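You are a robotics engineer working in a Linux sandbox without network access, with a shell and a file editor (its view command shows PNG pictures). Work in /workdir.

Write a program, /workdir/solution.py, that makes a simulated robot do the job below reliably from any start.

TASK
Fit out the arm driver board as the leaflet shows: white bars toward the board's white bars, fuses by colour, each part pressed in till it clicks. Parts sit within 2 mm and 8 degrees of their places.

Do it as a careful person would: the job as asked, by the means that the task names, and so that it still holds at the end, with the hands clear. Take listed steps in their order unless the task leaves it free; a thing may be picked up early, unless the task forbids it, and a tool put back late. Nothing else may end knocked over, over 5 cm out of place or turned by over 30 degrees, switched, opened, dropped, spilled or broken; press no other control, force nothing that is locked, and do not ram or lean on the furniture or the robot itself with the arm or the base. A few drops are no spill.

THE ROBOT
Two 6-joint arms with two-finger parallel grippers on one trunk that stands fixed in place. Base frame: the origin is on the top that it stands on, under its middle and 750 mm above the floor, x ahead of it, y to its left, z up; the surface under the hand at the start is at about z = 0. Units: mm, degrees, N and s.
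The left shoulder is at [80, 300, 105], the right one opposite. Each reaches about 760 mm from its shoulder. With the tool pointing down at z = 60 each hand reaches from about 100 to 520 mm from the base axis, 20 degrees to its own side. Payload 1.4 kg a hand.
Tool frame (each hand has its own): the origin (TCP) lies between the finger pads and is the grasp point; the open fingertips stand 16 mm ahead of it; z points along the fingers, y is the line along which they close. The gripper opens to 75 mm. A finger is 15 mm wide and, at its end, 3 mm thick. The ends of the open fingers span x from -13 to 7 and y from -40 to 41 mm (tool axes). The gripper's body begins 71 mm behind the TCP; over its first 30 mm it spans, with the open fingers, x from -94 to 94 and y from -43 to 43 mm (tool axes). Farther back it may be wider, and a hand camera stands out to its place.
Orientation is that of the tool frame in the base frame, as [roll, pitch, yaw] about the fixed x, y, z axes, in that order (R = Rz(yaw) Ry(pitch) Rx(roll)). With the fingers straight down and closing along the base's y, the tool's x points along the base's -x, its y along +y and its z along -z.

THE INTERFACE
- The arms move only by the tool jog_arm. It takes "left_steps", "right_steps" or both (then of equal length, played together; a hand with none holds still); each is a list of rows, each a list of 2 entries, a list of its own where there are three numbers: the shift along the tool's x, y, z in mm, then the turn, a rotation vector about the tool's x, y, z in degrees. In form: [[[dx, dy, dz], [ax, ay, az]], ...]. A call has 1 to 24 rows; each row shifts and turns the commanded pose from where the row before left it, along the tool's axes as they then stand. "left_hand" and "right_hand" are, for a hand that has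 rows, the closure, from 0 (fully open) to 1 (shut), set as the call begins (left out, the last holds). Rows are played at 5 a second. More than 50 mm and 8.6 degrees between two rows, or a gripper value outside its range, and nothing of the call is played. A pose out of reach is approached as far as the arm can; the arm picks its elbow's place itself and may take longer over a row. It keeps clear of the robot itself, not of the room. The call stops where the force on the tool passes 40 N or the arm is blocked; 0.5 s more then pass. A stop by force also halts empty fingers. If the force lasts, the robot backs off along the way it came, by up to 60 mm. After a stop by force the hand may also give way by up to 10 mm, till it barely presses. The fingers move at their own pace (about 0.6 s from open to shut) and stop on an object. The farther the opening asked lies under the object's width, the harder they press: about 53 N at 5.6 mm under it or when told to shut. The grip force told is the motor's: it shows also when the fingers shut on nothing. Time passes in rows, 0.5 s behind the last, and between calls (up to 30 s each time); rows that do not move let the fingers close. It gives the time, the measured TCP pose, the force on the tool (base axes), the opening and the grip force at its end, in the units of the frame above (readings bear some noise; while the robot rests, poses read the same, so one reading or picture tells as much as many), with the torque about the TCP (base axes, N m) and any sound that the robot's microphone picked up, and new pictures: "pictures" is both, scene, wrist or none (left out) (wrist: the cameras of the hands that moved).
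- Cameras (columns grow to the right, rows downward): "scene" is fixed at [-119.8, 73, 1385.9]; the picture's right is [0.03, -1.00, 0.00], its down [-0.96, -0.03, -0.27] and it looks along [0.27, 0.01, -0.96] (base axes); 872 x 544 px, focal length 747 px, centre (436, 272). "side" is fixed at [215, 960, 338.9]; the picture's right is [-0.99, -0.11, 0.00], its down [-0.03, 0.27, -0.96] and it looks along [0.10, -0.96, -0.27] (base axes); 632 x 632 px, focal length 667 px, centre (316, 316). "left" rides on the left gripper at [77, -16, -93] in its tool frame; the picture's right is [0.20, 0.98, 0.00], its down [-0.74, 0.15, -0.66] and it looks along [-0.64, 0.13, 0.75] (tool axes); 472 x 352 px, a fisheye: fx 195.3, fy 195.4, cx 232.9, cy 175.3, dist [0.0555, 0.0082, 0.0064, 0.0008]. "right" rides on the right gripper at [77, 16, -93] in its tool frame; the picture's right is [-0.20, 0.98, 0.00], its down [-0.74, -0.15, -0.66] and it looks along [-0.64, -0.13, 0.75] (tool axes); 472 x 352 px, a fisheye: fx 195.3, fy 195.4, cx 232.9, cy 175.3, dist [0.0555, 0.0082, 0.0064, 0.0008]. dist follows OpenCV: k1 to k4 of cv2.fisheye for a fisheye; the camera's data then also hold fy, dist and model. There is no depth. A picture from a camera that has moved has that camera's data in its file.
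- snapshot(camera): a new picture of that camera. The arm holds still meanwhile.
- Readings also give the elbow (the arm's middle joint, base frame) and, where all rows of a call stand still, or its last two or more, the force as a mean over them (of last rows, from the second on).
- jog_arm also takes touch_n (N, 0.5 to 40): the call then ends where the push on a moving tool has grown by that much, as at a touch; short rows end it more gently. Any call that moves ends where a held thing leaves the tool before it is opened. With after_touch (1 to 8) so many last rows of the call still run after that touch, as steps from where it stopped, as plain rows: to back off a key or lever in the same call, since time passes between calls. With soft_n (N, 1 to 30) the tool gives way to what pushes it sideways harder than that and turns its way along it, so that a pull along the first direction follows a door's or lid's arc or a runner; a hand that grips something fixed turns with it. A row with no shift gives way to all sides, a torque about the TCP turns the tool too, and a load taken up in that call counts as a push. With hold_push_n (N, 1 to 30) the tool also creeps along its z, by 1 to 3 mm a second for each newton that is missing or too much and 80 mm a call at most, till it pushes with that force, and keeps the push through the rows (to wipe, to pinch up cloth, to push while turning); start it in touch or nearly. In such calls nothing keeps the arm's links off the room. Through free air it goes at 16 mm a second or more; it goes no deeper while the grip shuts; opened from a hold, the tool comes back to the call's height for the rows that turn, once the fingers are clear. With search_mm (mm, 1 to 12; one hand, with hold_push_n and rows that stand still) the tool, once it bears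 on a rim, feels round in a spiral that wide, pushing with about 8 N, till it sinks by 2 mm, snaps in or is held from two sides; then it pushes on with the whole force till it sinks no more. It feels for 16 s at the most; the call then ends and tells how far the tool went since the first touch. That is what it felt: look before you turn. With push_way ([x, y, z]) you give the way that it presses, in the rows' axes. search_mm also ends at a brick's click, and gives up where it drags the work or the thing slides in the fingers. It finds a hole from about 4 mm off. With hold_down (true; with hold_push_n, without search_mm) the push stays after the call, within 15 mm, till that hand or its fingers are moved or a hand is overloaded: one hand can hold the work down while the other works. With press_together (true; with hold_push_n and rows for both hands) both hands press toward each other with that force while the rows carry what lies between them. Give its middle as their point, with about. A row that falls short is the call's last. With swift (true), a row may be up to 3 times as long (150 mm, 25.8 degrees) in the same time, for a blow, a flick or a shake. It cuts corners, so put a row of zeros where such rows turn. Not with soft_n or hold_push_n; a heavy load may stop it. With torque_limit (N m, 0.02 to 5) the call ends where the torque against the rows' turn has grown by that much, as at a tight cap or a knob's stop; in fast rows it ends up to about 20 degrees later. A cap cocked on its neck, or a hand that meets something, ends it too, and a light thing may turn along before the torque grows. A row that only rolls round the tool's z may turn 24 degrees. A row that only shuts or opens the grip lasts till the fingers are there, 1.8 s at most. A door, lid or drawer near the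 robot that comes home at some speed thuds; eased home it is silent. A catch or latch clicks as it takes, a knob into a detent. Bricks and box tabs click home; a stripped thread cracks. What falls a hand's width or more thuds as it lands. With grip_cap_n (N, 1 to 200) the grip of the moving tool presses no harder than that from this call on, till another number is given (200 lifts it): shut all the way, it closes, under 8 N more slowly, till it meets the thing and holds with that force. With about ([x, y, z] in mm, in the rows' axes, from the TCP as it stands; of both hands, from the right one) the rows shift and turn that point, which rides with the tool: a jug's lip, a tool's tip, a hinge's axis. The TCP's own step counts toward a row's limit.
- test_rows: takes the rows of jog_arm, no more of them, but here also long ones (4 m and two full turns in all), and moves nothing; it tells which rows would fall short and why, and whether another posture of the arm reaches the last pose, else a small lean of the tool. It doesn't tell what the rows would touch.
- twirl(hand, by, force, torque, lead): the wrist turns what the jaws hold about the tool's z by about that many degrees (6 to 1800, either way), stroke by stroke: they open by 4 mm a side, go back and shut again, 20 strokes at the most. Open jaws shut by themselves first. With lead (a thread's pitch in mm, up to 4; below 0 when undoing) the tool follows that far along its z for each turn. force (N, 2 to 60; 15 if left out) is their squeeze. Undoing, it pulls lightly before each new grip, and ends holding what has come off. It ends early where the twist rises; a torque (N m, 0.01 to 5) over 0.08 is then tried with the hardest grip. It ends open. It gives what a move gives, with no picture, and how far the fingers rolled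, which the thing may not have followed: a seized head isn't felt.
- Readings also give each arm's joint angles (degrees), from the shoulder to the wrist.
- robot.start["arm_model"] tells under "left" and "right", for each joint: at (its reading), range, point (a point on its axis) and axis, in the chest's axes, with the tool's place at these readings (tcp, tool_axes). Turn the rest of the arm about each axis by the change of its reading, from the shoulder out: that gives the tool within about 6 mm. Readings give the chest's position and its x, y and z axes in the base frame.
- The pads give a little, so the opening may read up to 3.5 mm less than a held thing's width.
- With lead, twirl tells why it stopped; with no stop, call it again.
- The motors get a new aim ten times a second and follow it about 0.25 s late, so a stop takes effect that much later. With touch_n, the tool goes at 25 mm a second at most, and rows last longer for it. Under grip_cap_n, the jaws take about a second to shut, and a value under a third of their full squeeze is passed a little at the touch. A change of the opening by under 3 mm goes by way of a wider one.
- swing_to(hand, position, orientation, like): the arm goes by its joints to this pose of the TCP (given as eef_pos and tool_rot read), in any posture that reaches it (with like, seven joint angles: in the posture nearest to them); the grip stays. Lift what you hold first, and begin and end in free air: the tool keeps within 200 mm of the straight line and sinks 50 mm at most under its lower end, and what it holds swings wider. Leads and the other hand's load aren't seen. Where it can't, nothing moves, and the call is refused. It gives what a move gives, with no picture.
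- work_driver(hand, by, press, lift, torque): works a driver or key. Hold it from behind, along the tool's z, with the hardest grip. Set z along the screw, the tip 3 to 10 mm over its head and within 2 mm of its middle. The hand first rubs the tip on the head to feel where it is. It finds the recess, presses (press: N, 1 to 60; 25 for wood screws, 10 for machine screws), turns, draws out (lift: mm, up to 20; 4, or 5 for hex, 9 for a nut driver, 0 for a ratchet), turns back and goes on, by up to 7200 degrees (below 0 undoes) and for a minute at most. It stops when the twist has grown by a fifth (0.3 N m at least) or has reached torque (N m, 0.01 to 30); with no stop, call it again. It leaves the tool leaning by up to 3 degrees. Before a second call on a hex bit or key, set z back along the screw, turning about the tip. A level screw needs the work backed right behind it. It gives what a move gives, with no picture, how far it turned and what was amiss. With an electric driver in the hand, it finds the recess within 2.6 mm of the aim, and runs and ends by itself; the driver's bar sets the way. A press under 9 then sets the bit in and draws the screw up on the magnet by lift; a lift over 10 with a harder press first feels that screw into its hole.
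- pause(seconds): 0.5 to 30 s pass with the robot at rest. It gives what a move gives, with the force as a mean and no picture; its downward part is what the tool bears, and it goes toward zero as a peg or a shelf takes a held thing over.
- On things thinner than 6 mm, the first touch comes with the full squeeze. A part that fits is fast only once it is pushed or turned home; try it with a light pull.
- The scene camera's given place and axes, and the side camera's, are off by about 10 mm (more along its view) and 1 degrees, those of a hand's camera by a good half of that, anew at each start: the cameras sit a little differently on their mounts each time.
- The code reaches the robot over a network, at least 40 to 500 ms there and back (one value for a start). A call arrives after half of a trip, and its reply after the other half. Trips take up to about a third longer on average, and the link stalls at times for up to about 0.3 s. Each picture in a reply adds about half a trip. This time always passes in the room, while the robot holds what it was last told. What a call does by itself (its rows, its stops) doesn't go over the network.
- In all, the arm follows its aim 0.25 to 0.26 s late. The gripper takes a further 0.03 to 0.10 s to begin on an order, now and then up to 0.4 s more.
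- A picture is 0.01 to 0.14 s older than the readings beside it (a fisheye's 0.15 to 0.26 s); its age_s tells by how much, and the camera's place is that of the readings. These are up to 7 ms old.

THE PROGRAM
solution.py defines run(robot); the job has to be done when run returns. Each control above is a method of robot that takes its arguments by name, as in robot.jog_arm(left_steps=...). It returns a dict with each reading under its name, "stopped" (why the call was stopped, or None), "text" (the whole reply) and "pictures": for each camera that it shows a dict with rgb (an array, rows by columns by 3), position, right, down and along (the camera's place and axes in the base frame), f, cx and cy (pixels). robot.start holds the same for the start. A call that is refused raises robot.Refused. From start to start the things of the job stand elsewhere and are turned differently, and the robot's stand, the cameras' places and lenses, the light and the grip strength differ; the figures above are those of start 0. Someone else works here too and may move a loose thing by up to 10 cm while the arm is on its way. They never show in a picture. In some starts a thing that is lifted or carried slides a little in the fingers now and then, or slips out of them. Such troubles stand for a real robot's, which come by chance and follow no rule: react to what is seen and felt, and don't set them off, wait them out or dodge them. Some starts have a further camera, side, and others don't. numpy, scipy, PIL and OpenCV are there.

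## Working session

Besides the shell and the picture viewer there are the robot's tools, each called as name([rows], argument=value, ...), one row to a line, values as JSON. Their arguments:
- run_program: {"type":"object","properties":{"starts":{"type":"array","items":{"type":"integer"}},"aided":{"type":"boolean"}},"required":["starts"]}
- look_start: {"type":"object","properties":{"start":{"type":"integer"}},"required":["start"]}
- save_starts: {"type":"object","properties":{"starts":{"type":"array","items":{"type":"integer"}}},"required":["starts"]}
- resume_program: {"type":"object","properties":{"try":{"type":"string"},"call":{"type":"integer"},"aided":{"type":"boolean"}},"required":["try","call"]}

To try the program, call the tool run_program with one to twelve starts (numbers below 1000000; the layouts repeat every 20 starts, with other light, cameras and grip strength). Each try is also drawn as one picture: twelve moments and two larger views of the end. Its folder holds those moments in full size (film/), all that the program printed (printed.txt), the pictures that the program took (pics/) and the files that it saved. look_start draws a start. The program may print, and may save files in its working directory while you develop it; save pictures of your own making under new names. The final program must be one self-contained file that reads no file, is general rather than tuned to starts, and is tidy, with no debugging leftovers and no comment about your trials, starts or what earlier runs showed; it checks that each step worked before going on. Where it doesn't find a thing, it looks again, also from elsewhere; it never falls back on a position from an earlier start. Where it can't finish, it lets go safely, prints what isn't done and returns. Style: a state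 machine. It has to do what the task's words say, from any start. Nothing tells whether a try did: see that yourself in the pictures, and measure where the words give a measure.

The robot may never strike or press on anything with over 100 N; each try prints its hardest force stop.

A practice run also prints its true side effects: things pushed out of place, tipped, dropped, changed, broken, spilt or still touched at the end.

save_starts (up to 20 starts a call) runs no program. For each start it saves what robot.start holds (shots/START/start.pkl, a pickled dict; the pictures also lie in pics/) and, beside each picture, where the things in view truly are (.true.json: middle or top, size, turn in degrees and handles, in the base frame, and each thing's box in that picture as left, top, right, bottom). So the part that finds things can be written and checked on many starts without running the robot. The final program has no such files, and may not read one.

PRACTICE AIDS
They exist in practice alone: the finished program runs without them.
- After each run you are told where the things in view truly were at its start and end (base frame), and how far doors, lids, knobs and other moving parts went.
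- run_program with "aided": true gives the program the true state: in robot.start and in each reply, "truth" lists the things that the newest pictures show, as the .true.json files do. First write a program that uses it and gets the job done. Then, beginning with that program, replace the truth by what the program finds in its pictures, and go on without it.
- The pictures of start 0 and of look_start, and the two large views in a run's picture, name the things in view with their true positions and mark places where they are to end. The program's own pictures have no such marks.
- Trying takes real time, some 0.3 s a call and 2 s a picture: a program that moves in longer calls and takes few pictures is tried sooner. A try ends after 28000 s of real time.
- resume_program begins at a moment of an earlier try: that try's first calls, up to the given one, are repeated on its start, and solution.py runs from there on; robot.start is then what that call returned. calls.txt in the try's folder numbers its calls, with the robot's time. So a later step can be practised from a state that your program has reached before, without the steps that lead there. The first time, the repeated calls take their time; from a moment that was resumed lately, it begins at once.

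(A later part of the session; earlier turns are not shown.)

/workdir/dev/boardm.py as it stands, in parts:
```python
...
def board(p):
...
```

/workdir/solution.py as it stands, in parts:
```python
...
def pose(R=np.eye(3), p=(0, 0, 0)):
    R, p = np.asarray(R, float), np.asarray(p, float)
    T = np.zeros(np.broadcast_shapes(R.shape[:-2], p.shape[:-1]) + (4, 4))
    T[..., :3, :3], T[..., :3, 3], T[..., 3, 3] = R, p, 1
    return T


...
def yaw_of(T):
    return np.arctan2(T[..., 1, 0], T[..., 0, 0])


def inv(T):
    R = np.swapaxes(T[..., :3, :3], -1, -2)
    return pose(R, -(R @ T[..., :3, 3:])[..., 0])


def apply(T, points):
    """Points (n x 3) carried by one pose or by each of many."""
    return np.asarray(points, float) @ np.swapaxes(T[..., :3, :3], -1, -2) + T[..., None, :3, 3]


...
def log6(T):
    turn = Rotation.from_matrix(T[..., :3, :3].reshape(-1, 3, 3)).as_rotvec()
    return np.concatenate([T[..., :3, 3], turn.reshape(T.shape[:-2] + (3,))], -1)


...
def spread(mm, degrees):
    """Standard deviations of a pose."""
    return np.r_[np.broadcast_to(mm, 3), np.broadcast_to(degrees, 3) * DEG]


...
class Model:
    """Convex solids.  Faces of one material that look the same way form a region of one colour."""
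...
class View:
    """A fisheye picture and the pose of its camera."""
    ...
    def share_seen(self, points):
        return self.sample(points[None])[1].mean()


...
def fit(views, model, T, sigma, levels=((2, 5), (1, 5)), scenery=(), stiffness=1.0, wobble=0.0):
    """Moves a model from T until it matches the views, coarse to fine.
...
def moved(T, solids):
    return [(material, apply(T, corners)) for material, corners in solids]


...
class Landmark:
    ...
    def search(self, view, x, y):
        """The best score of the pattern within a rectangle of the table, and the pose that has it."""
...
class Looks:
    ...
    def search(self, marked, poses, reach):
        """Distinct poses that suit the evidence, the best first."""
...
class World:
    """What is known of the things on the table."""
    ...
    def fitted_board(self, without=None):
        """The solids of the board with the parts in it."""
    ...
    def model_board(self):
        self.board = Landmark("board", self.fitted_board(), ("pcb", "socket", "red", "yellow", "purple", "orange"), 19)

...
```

View /workdir/tmp/s1.png

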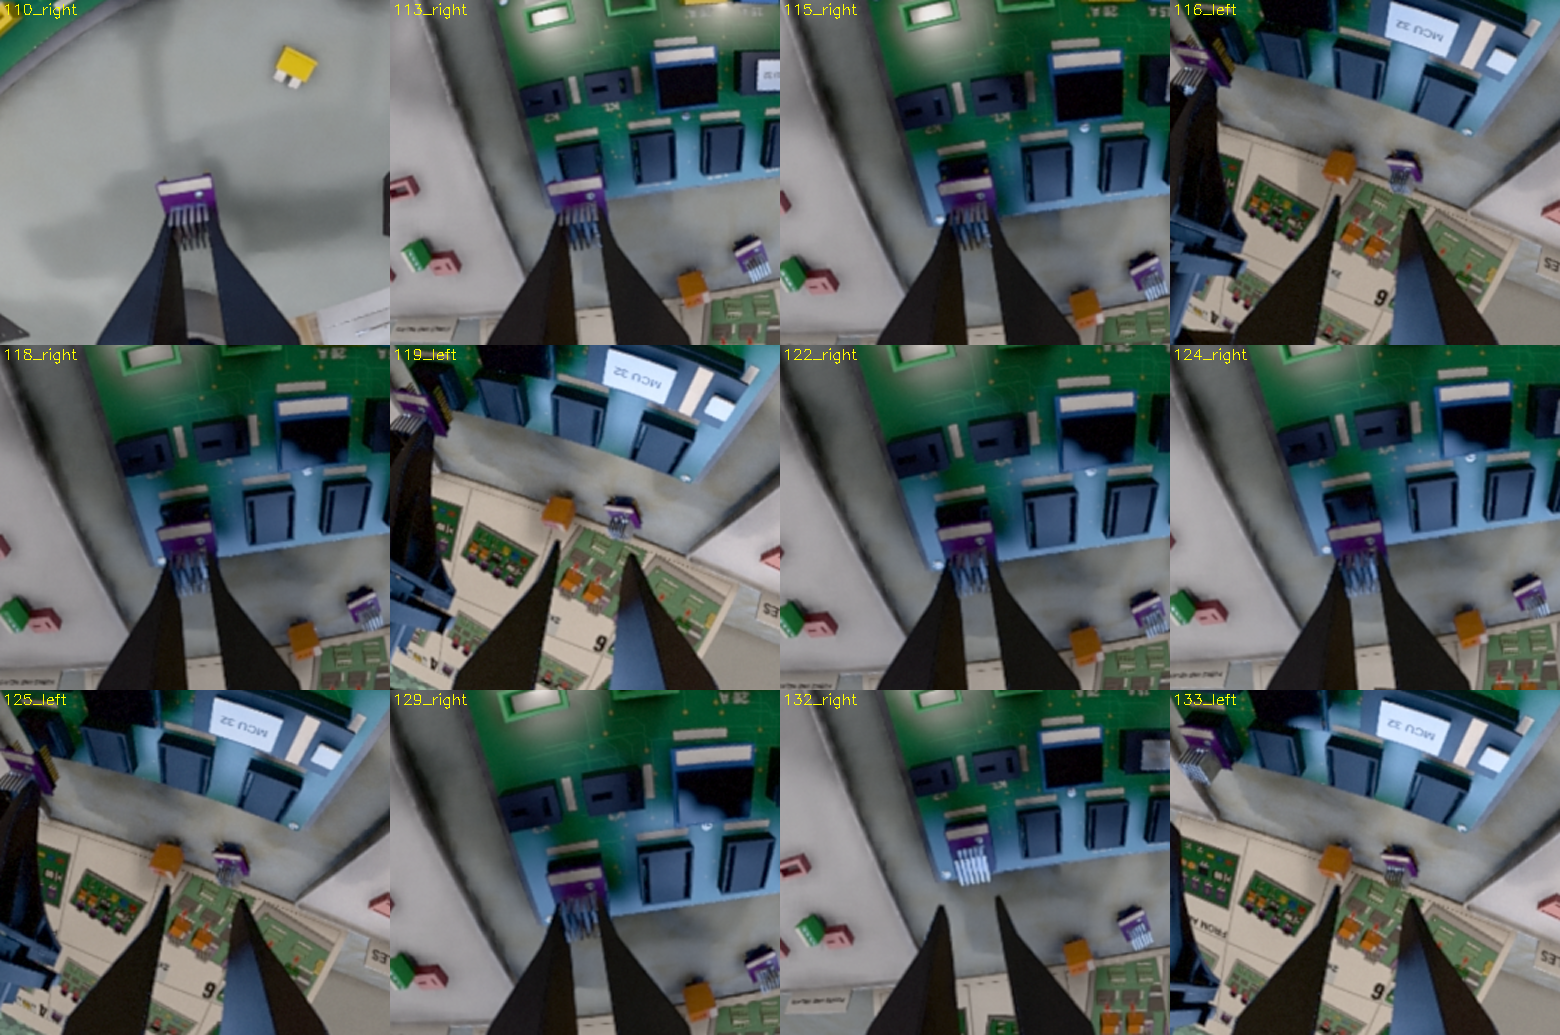

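View /workdir/tmp/s3.png

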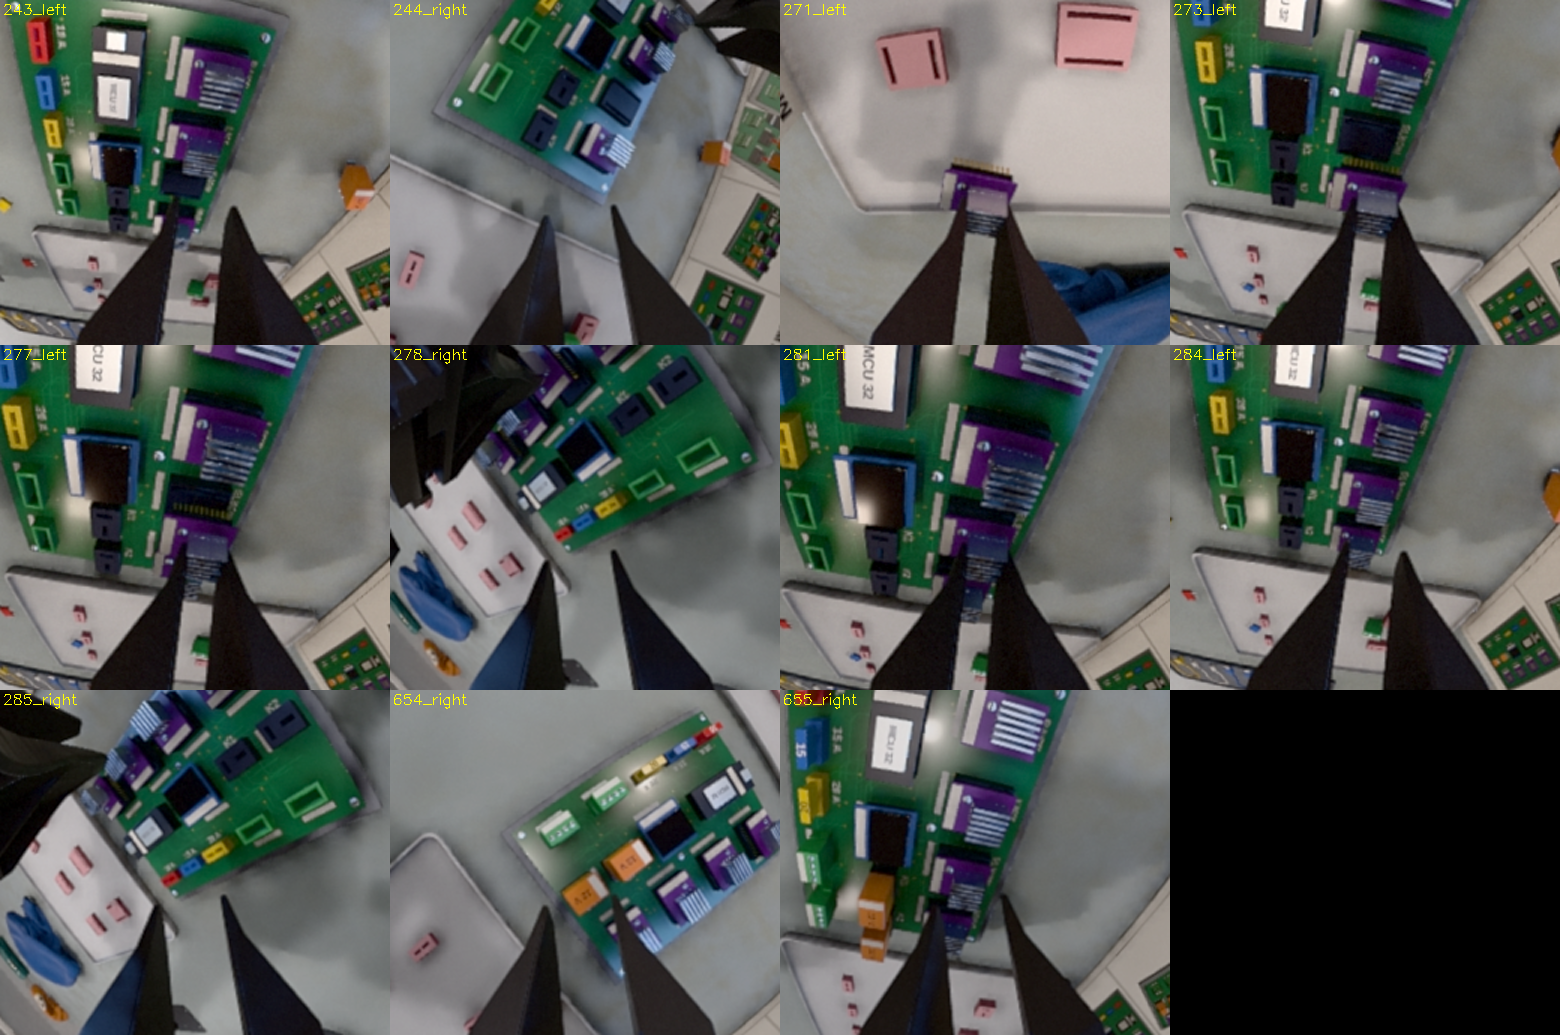

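```bash
cd /workdir; ./build.sh 2>&1 | tail -2; cat runs/037_start86/pics/243_left.json; ls runs/037_start86/pics | grep -c png; sed -n 1,200p src/f_find.py | grep -n "def \|class "; grep -n "class View" -A48 src/b_vision.py | head -90; grep -n "DRIVER_X\|RELAY_X" src/c_models.py | head
```

```text
{"position": [354.7, 85.3, 171.4], "right": [0.984, 0.1743, -0.0354], "down": [0.1288, -0.561, 0.8178], "along": [0.1227, -0.8092, -0.5745], "f": 195.3, "cx": 232.9, "cy": 175.3, "fy": 195.4, "dist": [0.0555, 0.0082, 0.0064, 0.0008], "model": "fisheye", "age_s": 0.229}243
4:def likeness(tones, colour):
16:def evidence(image, inks, behind=()):
30:def grid(x, y, cell, z=0.0):
35:class Landmark:
40:    def __init__(self, name, solids, inks, height, proof=0.0):
52:    def pattern(self, yaw):
57:    def search(self, view, x, y):
72:    def sharp_share(self, view, T):
79:    def match(self, view, T, share=0.55):
92:    def find(self, view, T):
107:def find_leaflet(views):
125:def sphere(count):
131:def turns(ups, count):
137:class Looks:
142:    def __init__(self, solids, inks):
166:    def lying(self, R, spot):
172:    def marks(self, view, spot, reach, scenery):
178:    def scores(self, marked, poses, shifts):
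193:    def colour_share(self, views, T, scenery):
198:    def climb(self, marked, poses, shifts, keep):
57:class View:
58-    """A fisheye picture and the pose of its camera."""
59-
60-    BLUR = 0.85
61-
62-    def __init__(self, picture, T):
63-        self.image, self.T, self.scenery = picture["rgb"].astype(np.float32) / 255, T, []
64-        self.focal = np.array([picture["f"], picture["fy"]])
65-        self.centre = np.array([picture["cx"], picture["cy"]])
66-        self.angles = np.linspace(0, 2.2, 600)
67-        self.radii = self.angles * np.polyval(list(picture["dist"][::-1]) + [1], self.angles ** 2)
68-        height, width = self.image.shape[:2]
69-        self.size = np.array([width, height])
70-        u, v = np.meshgrid(np.arange(width), np.arange(height))
71-        self.valid = (np.hypot(u - width / 2, v - height / 2) < width / 2 - 8).astype(np.float32)
72-        pixels = self.image[::4, ::4]
73-        bare = (np.ptp(pixels, axis=-1) < 0.16 * pixels.max(-1)) & (pixels.min(-1) > 0.2)
74-        bare &= np.tensordot(T[2, :3], self.rays(u[::4, ::4], v[::4, ::4]), 1) < -0.3
75-        if bare.sum() > 300:
76-            self.image *= 0.65 / np.median(pixels[bare])
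77-
78-    def project(self, points):
79-        """Pixels of points given in the camera's frame."""
80-        r = np.hypot(points[..., 0], points[..., 1]) + 1e-9
81-        radius = np.interp(np.arctan2(r, points[..., 2]), self.angles, self.radii)
82-        return points[..., :2] * (radius / r)[..., None] * self.focal + self.centre
83-
84-    def pixels(self, points):
85-        """Pixels of points given in the world."""
86-        return self.project((points - self.T[:3, 3]) @ self.T[:3, :3])
87-
88-    def rays(self, u, v):
89-        x, y = (u - self.centre[0]) / self.focal[0], (v - self.centre[1]) / self.focal[1]
90-        r = np.hypot(x, y) + 1e-9
91-        angle = np.interp(r, self.radii, self.angles)
92-        return np.stack([x * np.sin(angle) / r, y * np.sin(angle) / r, np.cos(angle)])
93-
94-    def sample(self, points, image=None):
95-        """Colours at a grid of world points, and where they are valid."""
96-        at = self.pixels(points).astype(np.float32)
97-        source = self.image if image is None else image
98-        return cv2.remap(source, at, None, cv2.INTER_LINEAR), cv2.remap(self.valid, at, None, cv2.INTER_LINEAR) > 0.99
99-
100-    def hide(self, model, T, margin):
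101-        """A copy of the view in which a model, grown by some pixels, is masked out."""
102-        mask = np.zeros(self.valid.shape, np.uint8)
103-        for corners in np.split(self.pixels(apply(T, model.points)), model.starts[1:]):
104-            cv2.fillConvexPoly(mask, cv2.convexHull(corners.round().astype(np.int32)), 1)
105-        view = copy.copy(self)
11:DRIVER_X, RELAY_X, FUSE_X, PLUG_X = (-66, -22, 22, 66), (43, 78), (-72, -42, -12), (26.1, 66.1)
25:    for x, lettering in zip(DRIVER_X, (18, 14, 23, 21)):
38:    for x in RELAY_X:
```

```bash
cd /workdir; sed -n 1,125p src/f_find.py; grep -n "^def fit" -B22 -A62 src/b_vision.py
```

```text
# ------------------------------------------------------------- finding things

def likeness(tones, colour):
    """From 0 to 1: whether tones could be those of a colour, in other light or somewhat washed out."""
    wanted = tone(np.asarray(colour, np.float32))
    hue, seen = wanted[..., 1:], tones[..., 1:]
    strength = np.linalg.norm(hue, axis=-1)
    share = np.clip((seen * hue).sum(-1) / (strength ** 2 + 1e-4), 0.55, 1.6)
    tolerance = 0.03 + 0.14 * strength + 0.025 * np.exp(-wanted[..., 0])
    tint = ((seen - share[..., None] * hue) ** 2).sum(-1) / tolerance ** 2
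    light = np.maximum(abs(tones[..., 0] - wanted[..., 0]) - 0.25, 0) / 0.25
    return np.exp(-(tint + light ** 2) / 2)


def evidence(image, inks, behind=()):
    """For each ink from -1 to 1: how much more the pixels look like it than like the ground or what is behind.

    Grey is taken for shadow where it is wide, and for slate under a sheen where it is narrow.
    """
    tones = tone(image)
    like = {name: likeness(tones, np.array(PAINT[name]) / 255) for name in {*inks, "table", "tray", "shadow"}}
    narrow = np.clip(4 * cv2.morphologyEx(tones[..., 0], cv2.MORPH_BLACKHAT, np.ones((13, 13))) - 1, 0, 1)
    like["slate"] = np.maximum(like.get("slate", 0), narrow)
    ground = np.max([like[name] for name in ("table", "tray", "shadow")], 0) * (1 - narrow)
    ground = np.max([ground] + [likeness(tones, colour) for colour in behind], 0)
    return np.stack([like[ink] - ground for ink in inks], -1).astype(np.float32)


def grid(x, y, cell, z=0.0):
    """Points of a rectangle, rows along y and columns along x."""
    return np.stack(np.broadcast_arrays(*np.meshgrid(np.arange(*x, cell), np.arange(*y, cell)), z), -1).astype(float)


class Landmark:
    """A large thing with a flat pattern: the board or a tray."""

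    CELL, TABLE, YAWS = 4, ((120, 520), (-650, 550)), np.arange(0, 360, 6) * DEG

    def __init__(self, name, solids, inks, height, proof=0.0):
        """The proof is how well it has to match where it was not expected, so that its like is not taken for it."""
        self.name, self.model, self.inks, self.height, self.proof = name, Model(solids), inks, height, proof
        self.keys = np.array([corners.mean(0) for material, corners in solids if material.split(":")[0] in inks])
        self.reach = int(np.linalg.norm(self.model.points[:, :2], axis=1).max() / self.CELL + 1) * self.CELL
        plan = np.zeros((2 * self.reach + 1,) * 2, np.uint8)
        for material, corners in sorted(solids, key=lambda solid: solid[1][:, 2].max()):
            ink = material.split(":")[0]
            outline = cv2.convexHull((corners[:, :2] + self.reach).round().astype(np.int32))
            cv2.fillConvexPoly(plan, outline, inks.index(ink) + 1 if ink in inks else 0)
        self.plan = smooth(np.eye(len(inks) + 1, dtype=np.float32)[plan][..., 1:], 2.5)

    def pattern(self, yaw):
        size = 2 * self.reach // self.CELL + 1
        turn = rot(2, yaw)[:2, :2] / self.CELL
        return cv2.warpAffine(self.plan, np.c_[turn, size // 2 - turn @ (self.reach, self.reach)], (size, size))

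    def search(self, view, x, y):
        """The best score of the pattern within a rectangle of the table, and the pose that has it."""
        points = grid((x[0] - self.reach, x[1] + self.reach + 1), (y[0] - self.reach, y[1] + self.reach + 1),
                      self.CELL, self.height)
        colours, valid = view.sample(points)
        marks = evidence(colours, self.inks) * valid[..., None]
        best = -1, None
        for yaw in self.YAWS:
            pattern = self.pattern(yaw)
            scores = cv2.matchTemplate(marks, pattern, cv2.TM_CCORR) / pattern.sum()
            row, column = np.unravel_index(scores.argmax(), scores.shape)
            if scores[row, column] > best[0]:
                best = scores[row, column], flat_pose(x[0] + column * self.CELL, y[0] + row * self.CELL, yaw)
        return best

    def sharp_share(self, view, T):
        """The share of the pattern that a view shows, from near enough and steeply enough."""
        keys = apply(T, self.keys)
        sight = view.T[:3, 3] - keys
        distance = np.linalg.norm(sight, axis=1)
        return (view.sample(keys[None])[1][0] & (distance < 420) & (sight @ T[:3, 2] > 0.4 * distance)).mean()

    def match(self, view, T, share=0.55):
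        """The fit to a view from a pose nearby, if it is a convincing one."""
        if self.sharp_share(view, T) < share:
            return None
        best = fit([view], self.model, T, spread(4, 1.5), ((2, 5), (1, 4)), stiffness=3)
        if best.agreement < 0.6 or gap_between(T, best.T)[0] > 3:
            wide = fit([view], self.model, T, spread(20, 8), ((6, 8), (3, 8), (2, 4), (1, 4)), stiffness=3)
            best = max(best, wide, key=lambda found: found.agreement)
        distance, angle = gap_between(T, best.T)
        convincing = best.agreement > 0.38 and best.agreement + best.share > 0.45
        convincing |= best.agreement > 0.3 and distance < 4 and angle < 2 * DEG and share < 0.5
        return best if convincing and self.sharp_share(view, best.T) >= share else None

    def find(self, view, T):
        """Looks for the landmark at T and then around there, or anywhere if T is None."""
        if T is None:
            area = self.TABLE
        elif self.sharp_share(view, T) < 0.55:
            return None
        elif match := self.match(view, T):
            return match
        else:
            area = T[:2, 3:] + (-140, 140)
        score, found = self.search(view, *area)
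        match = self.match(view, found) if score > 0.15 else None
        return match if match and match.agreement + match.share > self.proof else None


def find_leaflet(views):
    """The pose of the leaflet's lower edge, or None: where the views agree on its pattern of green."""
    cell, best = 6, (0.45, None)
    sheet, band = grid((-210, 210), (6, 300), cell), grid((-540, 640), (6, 300), cell)
    pattern = np.any([(abs(sheet[..., :2] - (x, y)) < (length / 2, width / 2)).all(-1)
                      for x, y, length, width in LEAFLET_PICTURES], 0).astype(np.float32)
    greens = [np.clip(tone(view.image) @ np.float32((0, -0.87, 0.5)), 0, 0.2) for view in views]
    for x in range(420, 600, 6):
        edge = flat_pose(x, 0, -90 * DEG)
        green, valid = map(np.array, zip(*(view.sample(apply(edge @ LEAFLET_SLOPE, band), image)
                                           for view, image in zip(views, greens))))
        mean = ((green * valid).sum(0) / (valid.sum(0) + 1)).astype(np.float32)
        scores = cv2.matchTemplate(mean, pattern, cv2.TM_CCOEFF_NORMED)[0]
        if scores.max() > best[0]:
            best = scores.max(), edge @ shift(-330 + cell * scores.argmax())
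    return best[1]


def sphere(count):
323-        return self.lengths[0] - self.lengths[1]
324-
325-    @property
326-    def share(self):
327-        return self.explained / (self.lengths[0] + 1e-6)
328-
329-    @property
330-    def support(self):
331-        """The share of the model's edges that the pictures have in the right hues."""
332-        return self.lengths[3] / (self.lengths[2] + 1e-6)
333-
334-    @property
335-    def hidden(self):
336-        """Whether too little of the model is in sight to judge by."""
337-        return self.lengths[2] < 100
338-
339-    @property
340-    def merit(self):
341-        """Tells the right one from other poses of the same model."""
342-        return self.explained + 3 * self.lengths[3] - self.lengths[2]
343-
344-
345:def fit(views, model, T, sigma, levels=((2, 5), (1, 5)), scenery=(), stiffness=1.0, wobble=0.0):
346-    """Moves a model from T until it matches the views, coarse to fine.
347-
348-    Sigma tells how far it may be from T, in its own axes; the cameras may be off by about `wobble` mm, all or each.
349-    """
350-    start, prior = T, np.diag(1 / sigma ** 2) if sigma.ndim == 1 else np.linalg.inv(sigma)
351-    play = np.array([np.diag(spread(mm, 0.3 * mm) ** 2) for mm in np.broadcast_to(wobble, len(views))])
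352-    offsets = np.zeros((len(views), 6))
353-    for step, rounds in levels:
354-        patches = [Patch(view, apply(T, model.points), 7 * step, step) for view in views]
355-        for patch in patches:
356-            patch.set_scenery([*scenery, *patch.view.scenery])
357-        for _ in range(rounds):
358-            matches = [Match(patch, model, T @ exp6(offset), stiffness) for patch, offset in zip(patches, offsets)]
359-            normals, pulls = map(np.array, zip(*(match.normal_equations() for match in matches)))
360-            yields = np.linalg.inv(np.eye(6) + normals @ play)
361-            pulls = 1.3 * pulls + np.einsum("nij,nj->ni", normals, offsets)
362-            information = (yields @ normals).sum(0)
363-            move = np.linalg.solve(information + prior,
364-                                   np.einsum("nij,nj->i", yields, pulls) + prior @ log6(inv(T) @ start))
365-            T, before = T @ exp6(move), offsets
366-            offsets = np.einsum("nij,nj->ni", play @ yields, pulls - normals @ move)
367-            change = move + offsets - before
368-            if np.einsum("ni,nij,nj", change, normals, change) < 0.5 * len(views):
369-                break
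370-    return Fit(T, information, matches)
```

```bash
cd /workdir; export OMP_NUM_THREADS=1 OPENBLAS_NUM_THREADS=1; cat > tmp/seatfit.py <<'E'
import sys,json,glob,importlib.util,numpy as np,cv2
spec=importlib.util.spec_from_file_location('s','/workdir/solution.py'); S=importlib.util.module_from_spec(spec); spec.loader.exec_module(S)
from scipy.spatial.transform import Rotation
np.set_printoptions(precision=1,suppress=True,linewidth=200)
def load(run,n):
    f=glob.glob('/workdir/runs/%s/pics/%03d_*.png'%(run,n)); f=[x for x in f if 'left' in x or 'right' in x][0]
    p=json.load(open(f[:-4]+'.json')); p['rgb']=cv2.imread(f)[...,::-1]
    R=Rotation.from_matrix(np.array([p['right'],p['down'],p['along']]).T).as_matrix()
    v=S.View(p,S.pose(R,p['position']))
    dark=(cv2.blur(v.image.sum(-1),(5,5))<0.75).astype(np.uint8); dark[:120]=0
    n_,lab=cv2.connectedComponents(cv2.morphologyEx(dark,cv2.MORPH_OPEN,np.ones((7,7))))
    m=np.isin(lab,[l for l in np.unique(lab[300:340,120:350]) if l]).astype(np.uint8)
    v.valid*=1-cv2.dilate(m,np.ones((11,11))); v.valid[290:]=0
    return v
def go(run,pics,name):
    w=S.World(None)
    for s in w.seats: s.taken=s.kind.step<=[k for k in w.kinds if k.name==name][0].step
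    w.model_board()
    for n in pics:
        v=load(run,n)
        score,T=w.board.search(v,(220,420),(-100,100))
        f=S.fit([v],w.board.model,T,S.spread(20,8),((6,8),(3,8),(2,4),(1,6)),stiffness=3)
        print(n,'board',f.T[:3,3],'yaw %.1f agr %.2f'%(S.yaw_of(f.T)/S.DEG,f.agreement))
        for s in w.seats:
            if s.kind.name!=name: continue
            T=f.T@s.T
            if v.share_seen(S.apply(T,s.kind.corners))<0.5: continue
            rest=S.moved(S.inv(s.T),w.fitted_board(s))
            g=S.fit([v],s.kind.model,T,S.spread((0.8,0.8,3),(6,6,1)),((2,3),(1,8)),[(S.Model(rest),T)],2,0.3)
            print('    seat',T[:2,3],S.log6(S.inv(T)@g.T)/S.spread(1,1),'middle',S.apply(S.inv(T)@g.T,[s.kind.centre])[0]-s.kind.centre,'sup %.2f merit %.0f'%(g.support,g.merit))
if __name__=='__main__': go(sys.argv[1],[int(a) for a in sys.argv[2].split(',')],sys.argv[3])
E
python3 tmp/seatfit.py 037_start86 243,244,273,277,284,654,655 driver
```

```text
243 board [329.  -41.3   2.1] yaw -90.6 agr 0.68
    seat [370.9  23.7] [-0.9 -0.2  2.6 -0.3 -4.8  0.4] middle [-2.1 -0.1  2.5] sup 0.77 merit 1865
    seat [370.4 -20.3] [-1.1 -0.3 -1.4 -1.3  3.8  0.1] middle [-0.1 -0.  -1.4] sup 0.78 merit 1328
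244 board [330.8 -51.7   0.5] yaw -93.4 agr 0.76
    seat [376.6  11.3] [-0.2  0.2  0.8  0.5 -6.4  0. ] middle [-1.8  0.1  0.7] sup 0.79 merit 1393
    seat [374.  -32.6] [ 1.2 -0.9  1.7  0.4  1.8 -0. ] middle [ 1.6 -1.   1.6] sup 0.63 merit 1201
    seat [371.4 -76.5] [-4.1 -1.3  1.9  2.9  7.   0.2] middle [-2.3 -2.   1.8] sup 0.08 merit -382
    seat [ 368.8 -120.4] [ 1.1 -0.6  2.4  2.8 -0.8  0. ] middle [ 0.9 -1.3  2.4] sup 0.62 merit 1498
273 board [328.4 -44.1   4.2] yaw -91.0 agr 0.67
    seat [370.8  20.6] [-0.3 -0.2  3.2 -1.9 -5.5 -0.5] middle [-1.7  0.3  3.1] sup 0.72 merit 902
    seat [370.  -23.4] [-1.4 -0.4  0.8 -2.3  3.5 -0.3] middle [-0.5  0.1  0.8] sup 0.72 merit 1751
    seat [369.2 -67.3] [-1.8  0.5 -9.1  1.5 22.3  1.9] middle [  3.5   0.2 -10.1] sup 0.14 merit -290
    seat [ 368.4 -111.3] [-1.6  1.8  1.1  7.1  4.6 -0.6] middle [-0.5  0.1  1. ] sup 0.15 merit -241
277 board [331.1 -46.6   4.9] yaw -90.5 agr 0.68
    seat [372.7  18.7] [ 0.   1.1  1.6  4.9 -5.7  0.6] middle [-1.4 -0.1  1.5] sup 0.70 merit 1109
    seat [372.3 -25.3] [-0.6 -0.2 -0.4 -1.1  1.8  0. ] middle [-0.2  0.1 -0.4] sup 0.74 merit 1872
    seat [371.9 -69.3] [  3.7  -1.3   1.1 -10.7  -1.7   1.2] middle [3.3 1.4 0.8] sup 0.11 merit -393
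284 board [329.5 -41.7   3.7] yaw -90.6 agr 0.68
    seat [371.5  23.3] [-0.5 -0.3  3.3 -0.7 -5.3 -0.4] middle [-1.8 -0.1  3.3] sup 0.70 merit 1356
    seat [371.  -20.7] [-0.8 -0.4  0.6 -2.3  1.6 -0.3] middle [-0.4  0.1  0.6] sup 0.71 merit 1671
    seat [370.5 -64.7] [-1.  -0.4  0.5 -2.6  0.5 -0.3] middle [-0.9  0.2  0.5] sup 0.75 merit 1354
654 board [327.6 -54.4  -3.8] yaw -94.2 agr 0.58
    seat [374.4   8.6] [ 0.1  0.3  1.7  2.3 -6.8 -0. ] middle [-1.6 -0.3  1.6] sup 0.84 merit 1733
    seat [371.1 -35.3] [ 2.5 -0.6  5.6  3.5  0.8 -0.5] middle [ 2.7 -1.4  5.5] sup 0.65 merit 1487
    seat [367.9 -79.2] [ 2.2 -1.2  7.3  2.8  1.5  0.6] middle [ 2.5 -1.9  7.3] sup 0.79 merit 989
655 board [325.  -54.8  -0.9] yaw -94.4 agr 0.61
    seat [371.1   7.7] [ 0.1  0.1  2.3  0.8 -6.9 -0.4] middle [-1.6 -0.1  2.1] sup 0.72 merit 1951
    seat [367.7 -36.1] [-0.6 -0.6  0.  -3.2  1.1 -0.4] middle [-0.3  0.1 -0. ] sup 0.73 merit 1738
```

View /workdir/runs/037_start86/film.png

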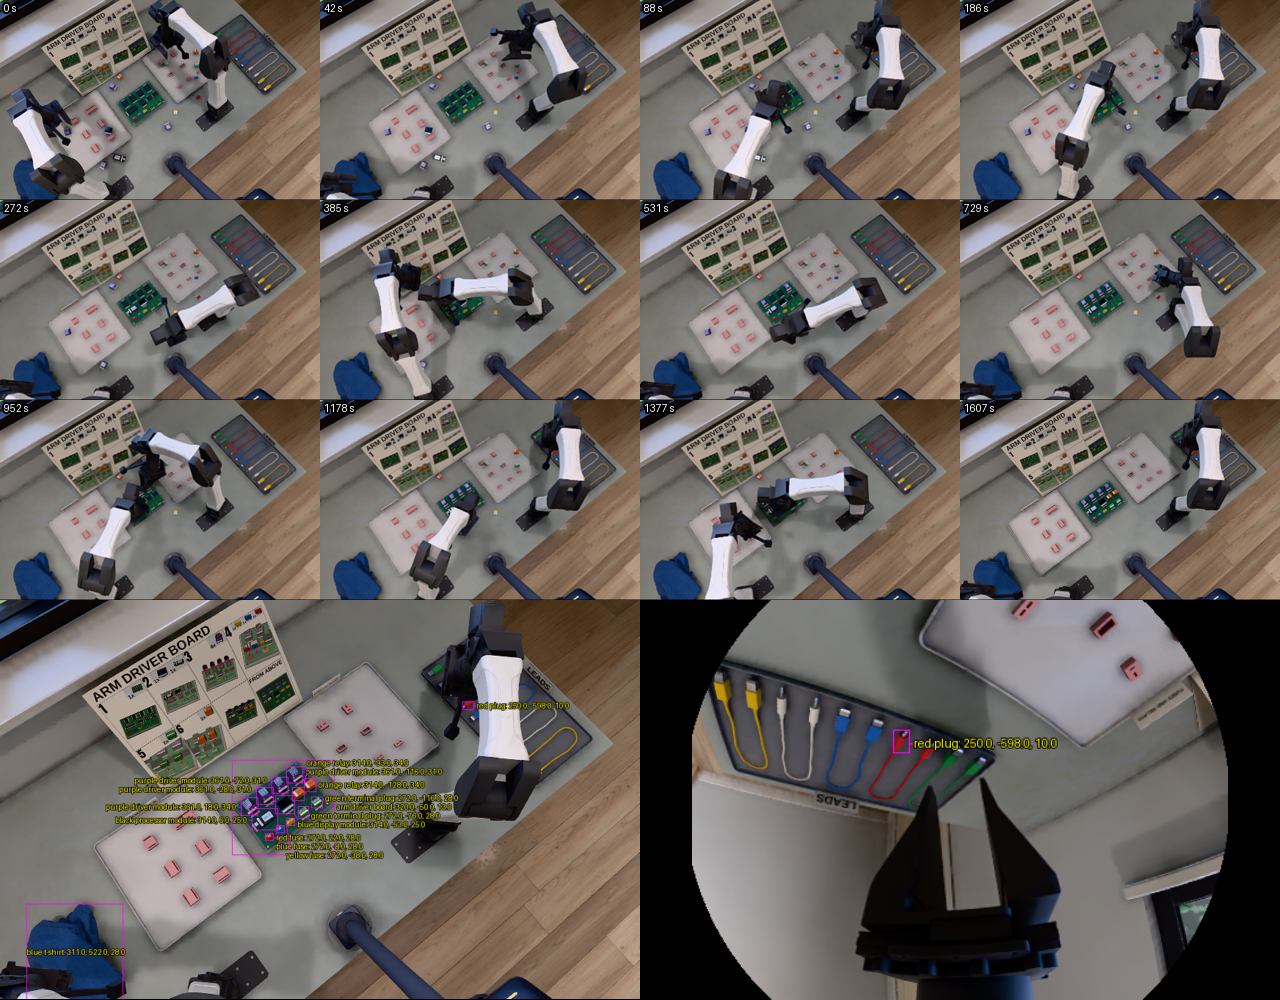

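```bash
cd /workdir; export OMP_NUM_THREADS=1 OPENBLAS_NUM_THREADS=1; python3 tmp/seatfit.py 037_start86 159,160,233,234,236,237 driver 2>&1 | grep -v "sup 0\.[0-3]"; sed -n 147,163p runs/037_start86/calls.txt | tr '\n' ';'; ls runs/037_start81/pics/*.png | sed 's/.*\///; s/_left.png/L/; s/_right.png/R/' | sort -n | awk '$1+0>700' | tr '\n' ' '
```

```text
159 board [264.7 -56.7  29.8] yaw 6.5 agr 0.17
160 board [324.9 -39.3  -2.1] yaw -90.0 agr 0.62
    seat [366.2  26.2] [ 0.4  0.2  1.5 -0.7 -5.5  0.1] middle [-1.   0.3  1.5] sup 0.62 merit 1175
    seat [ 366.2 -105.8] [ 0.1  0.6  1.5  3.7 -9.6  1.8] middle [-2.2 -0.3  1.3] sup 0.50 merit 511
233 board [322.  -42.1   4.6] yaw -91.3 agr 0.50
    seat [ 361.5 -109.5] [-0.3 -0.1 -1.8 -0.9  0.1 -0.1] middle [-0.3  0.1 -1.8] sup 0.69 merit 1043
234 board [329.6 -42.9   2.4] yaw -91.2 agr 0.64
    seat [372.3  21.6] [-0.4 -0.3  2.  -1.1 -5.3  0.5] middle [-1.7 -0.1  1.9] sup 0.78 merit 1883
236 board [330.7 -45.9   4.1] yaw -90.4 agr 0.63
    seat [372.2  19.4] [-0.8 -0.1  2.5 -0.7 -4.6  0.4] middle [-2.   0.   2.4] sup 0.79 merit 1945
237 board [330.7 -51.8   0.4] yaw -93.4 agr 0.73
    seat [376.5  11.3] [-0.  -0.4  2.  -0.1 -3.9  0.1] middle [-1.  -0.4  2. ] sup 0.62 merit 949
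    seat [ 368.7 -120.5] [ 0.9 -1.1  2.9  2.3  0.1  0.3] middle [ 0.9 -1.7  2.9] sup 0.62 merit 1405
147 467.1 s jog_arm;148 468.5 s jog_arm;149 469.9 s jog_arm;150 471.5 s jog_arm;151 472.9 s jog_arm;152 474.3 s jog_arm;153 476.1 s jog_arm;154 477.8 s jog_arm;155 490.3 s jog_arm;156 491.5 s jog_arm;157 493.3 s jog_arm;158 495.5 s jog_arm;159 497.3 s jog_arm;160 499.1 s jog_arm;161 503.1 s jog_arm;162 509.9 s jog_arm;163 518.8 s jog_arm;701L 703L 704R 710L 713L 714R 716R 718R 719R 726R 727R 730R 731L 737R 739R 740L 743R 746R 747L 749R 750R 751R 766R 768R 769R 770R 771R 786R 787R 789R 790R 805R 807R 809R 810R 825R 826R 828R 844R 846R 847R 863R 864R 866R 867R 868R 883R 884R 885R 888L 904L 907R 909R 910R 911R 912R 913R 914R 915R 916R 918R 919R 920R 922R 924R 925R 927R 928R 946R 947R 948R 950R 970L 971L 973L 974L 975L 976L 977L 980R 983R 984R 985R 986R 987R 988R 990R 992R 993R 996L 998L 999L 1001R 1003R 1005R 1006R 1023R 1025R 1042R 1043R 1060R 1062R 1078R 1079R 1081R 1099R 1100R 1101R 1102R 1103R 1104R 1105R 1106R 1122R 1124R 1126R 1127R 1144L 1147L 1148L 1150L 1151L 1153L 1155L 1159R 1160R 1161R 1162R 1163R 1165R 1166R 1167R 1168R 1169R 1171L 1172L 1173L 1175R 1176R 1177R 1178R 1194R 1196R 1212R 1214R 1231R 1232R 1248R 1250R 1251R 1252R 1269R 1270R 1286R 1287R 1303R 1304R 1321L 1322L 1323L 1324L 1325L 1326L 1327L 1330R 1331R 1332R 1333R 1335R 1338R 1339R 1341R 1342R 1343R 1345L 1347L 1348L 1351R 1352R 1368R 1369R 1371R 1387R 1388R 1390R 1408R 1409R 1410R 1411R 1427R 1428R 1429R 1445R 1447R 1464L 1465L 1466L 1467L 1468L 1469L 1470L 1471L 1472L 1473L 1475L 1477L 1478L 1480L 1481L 1482L 
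```

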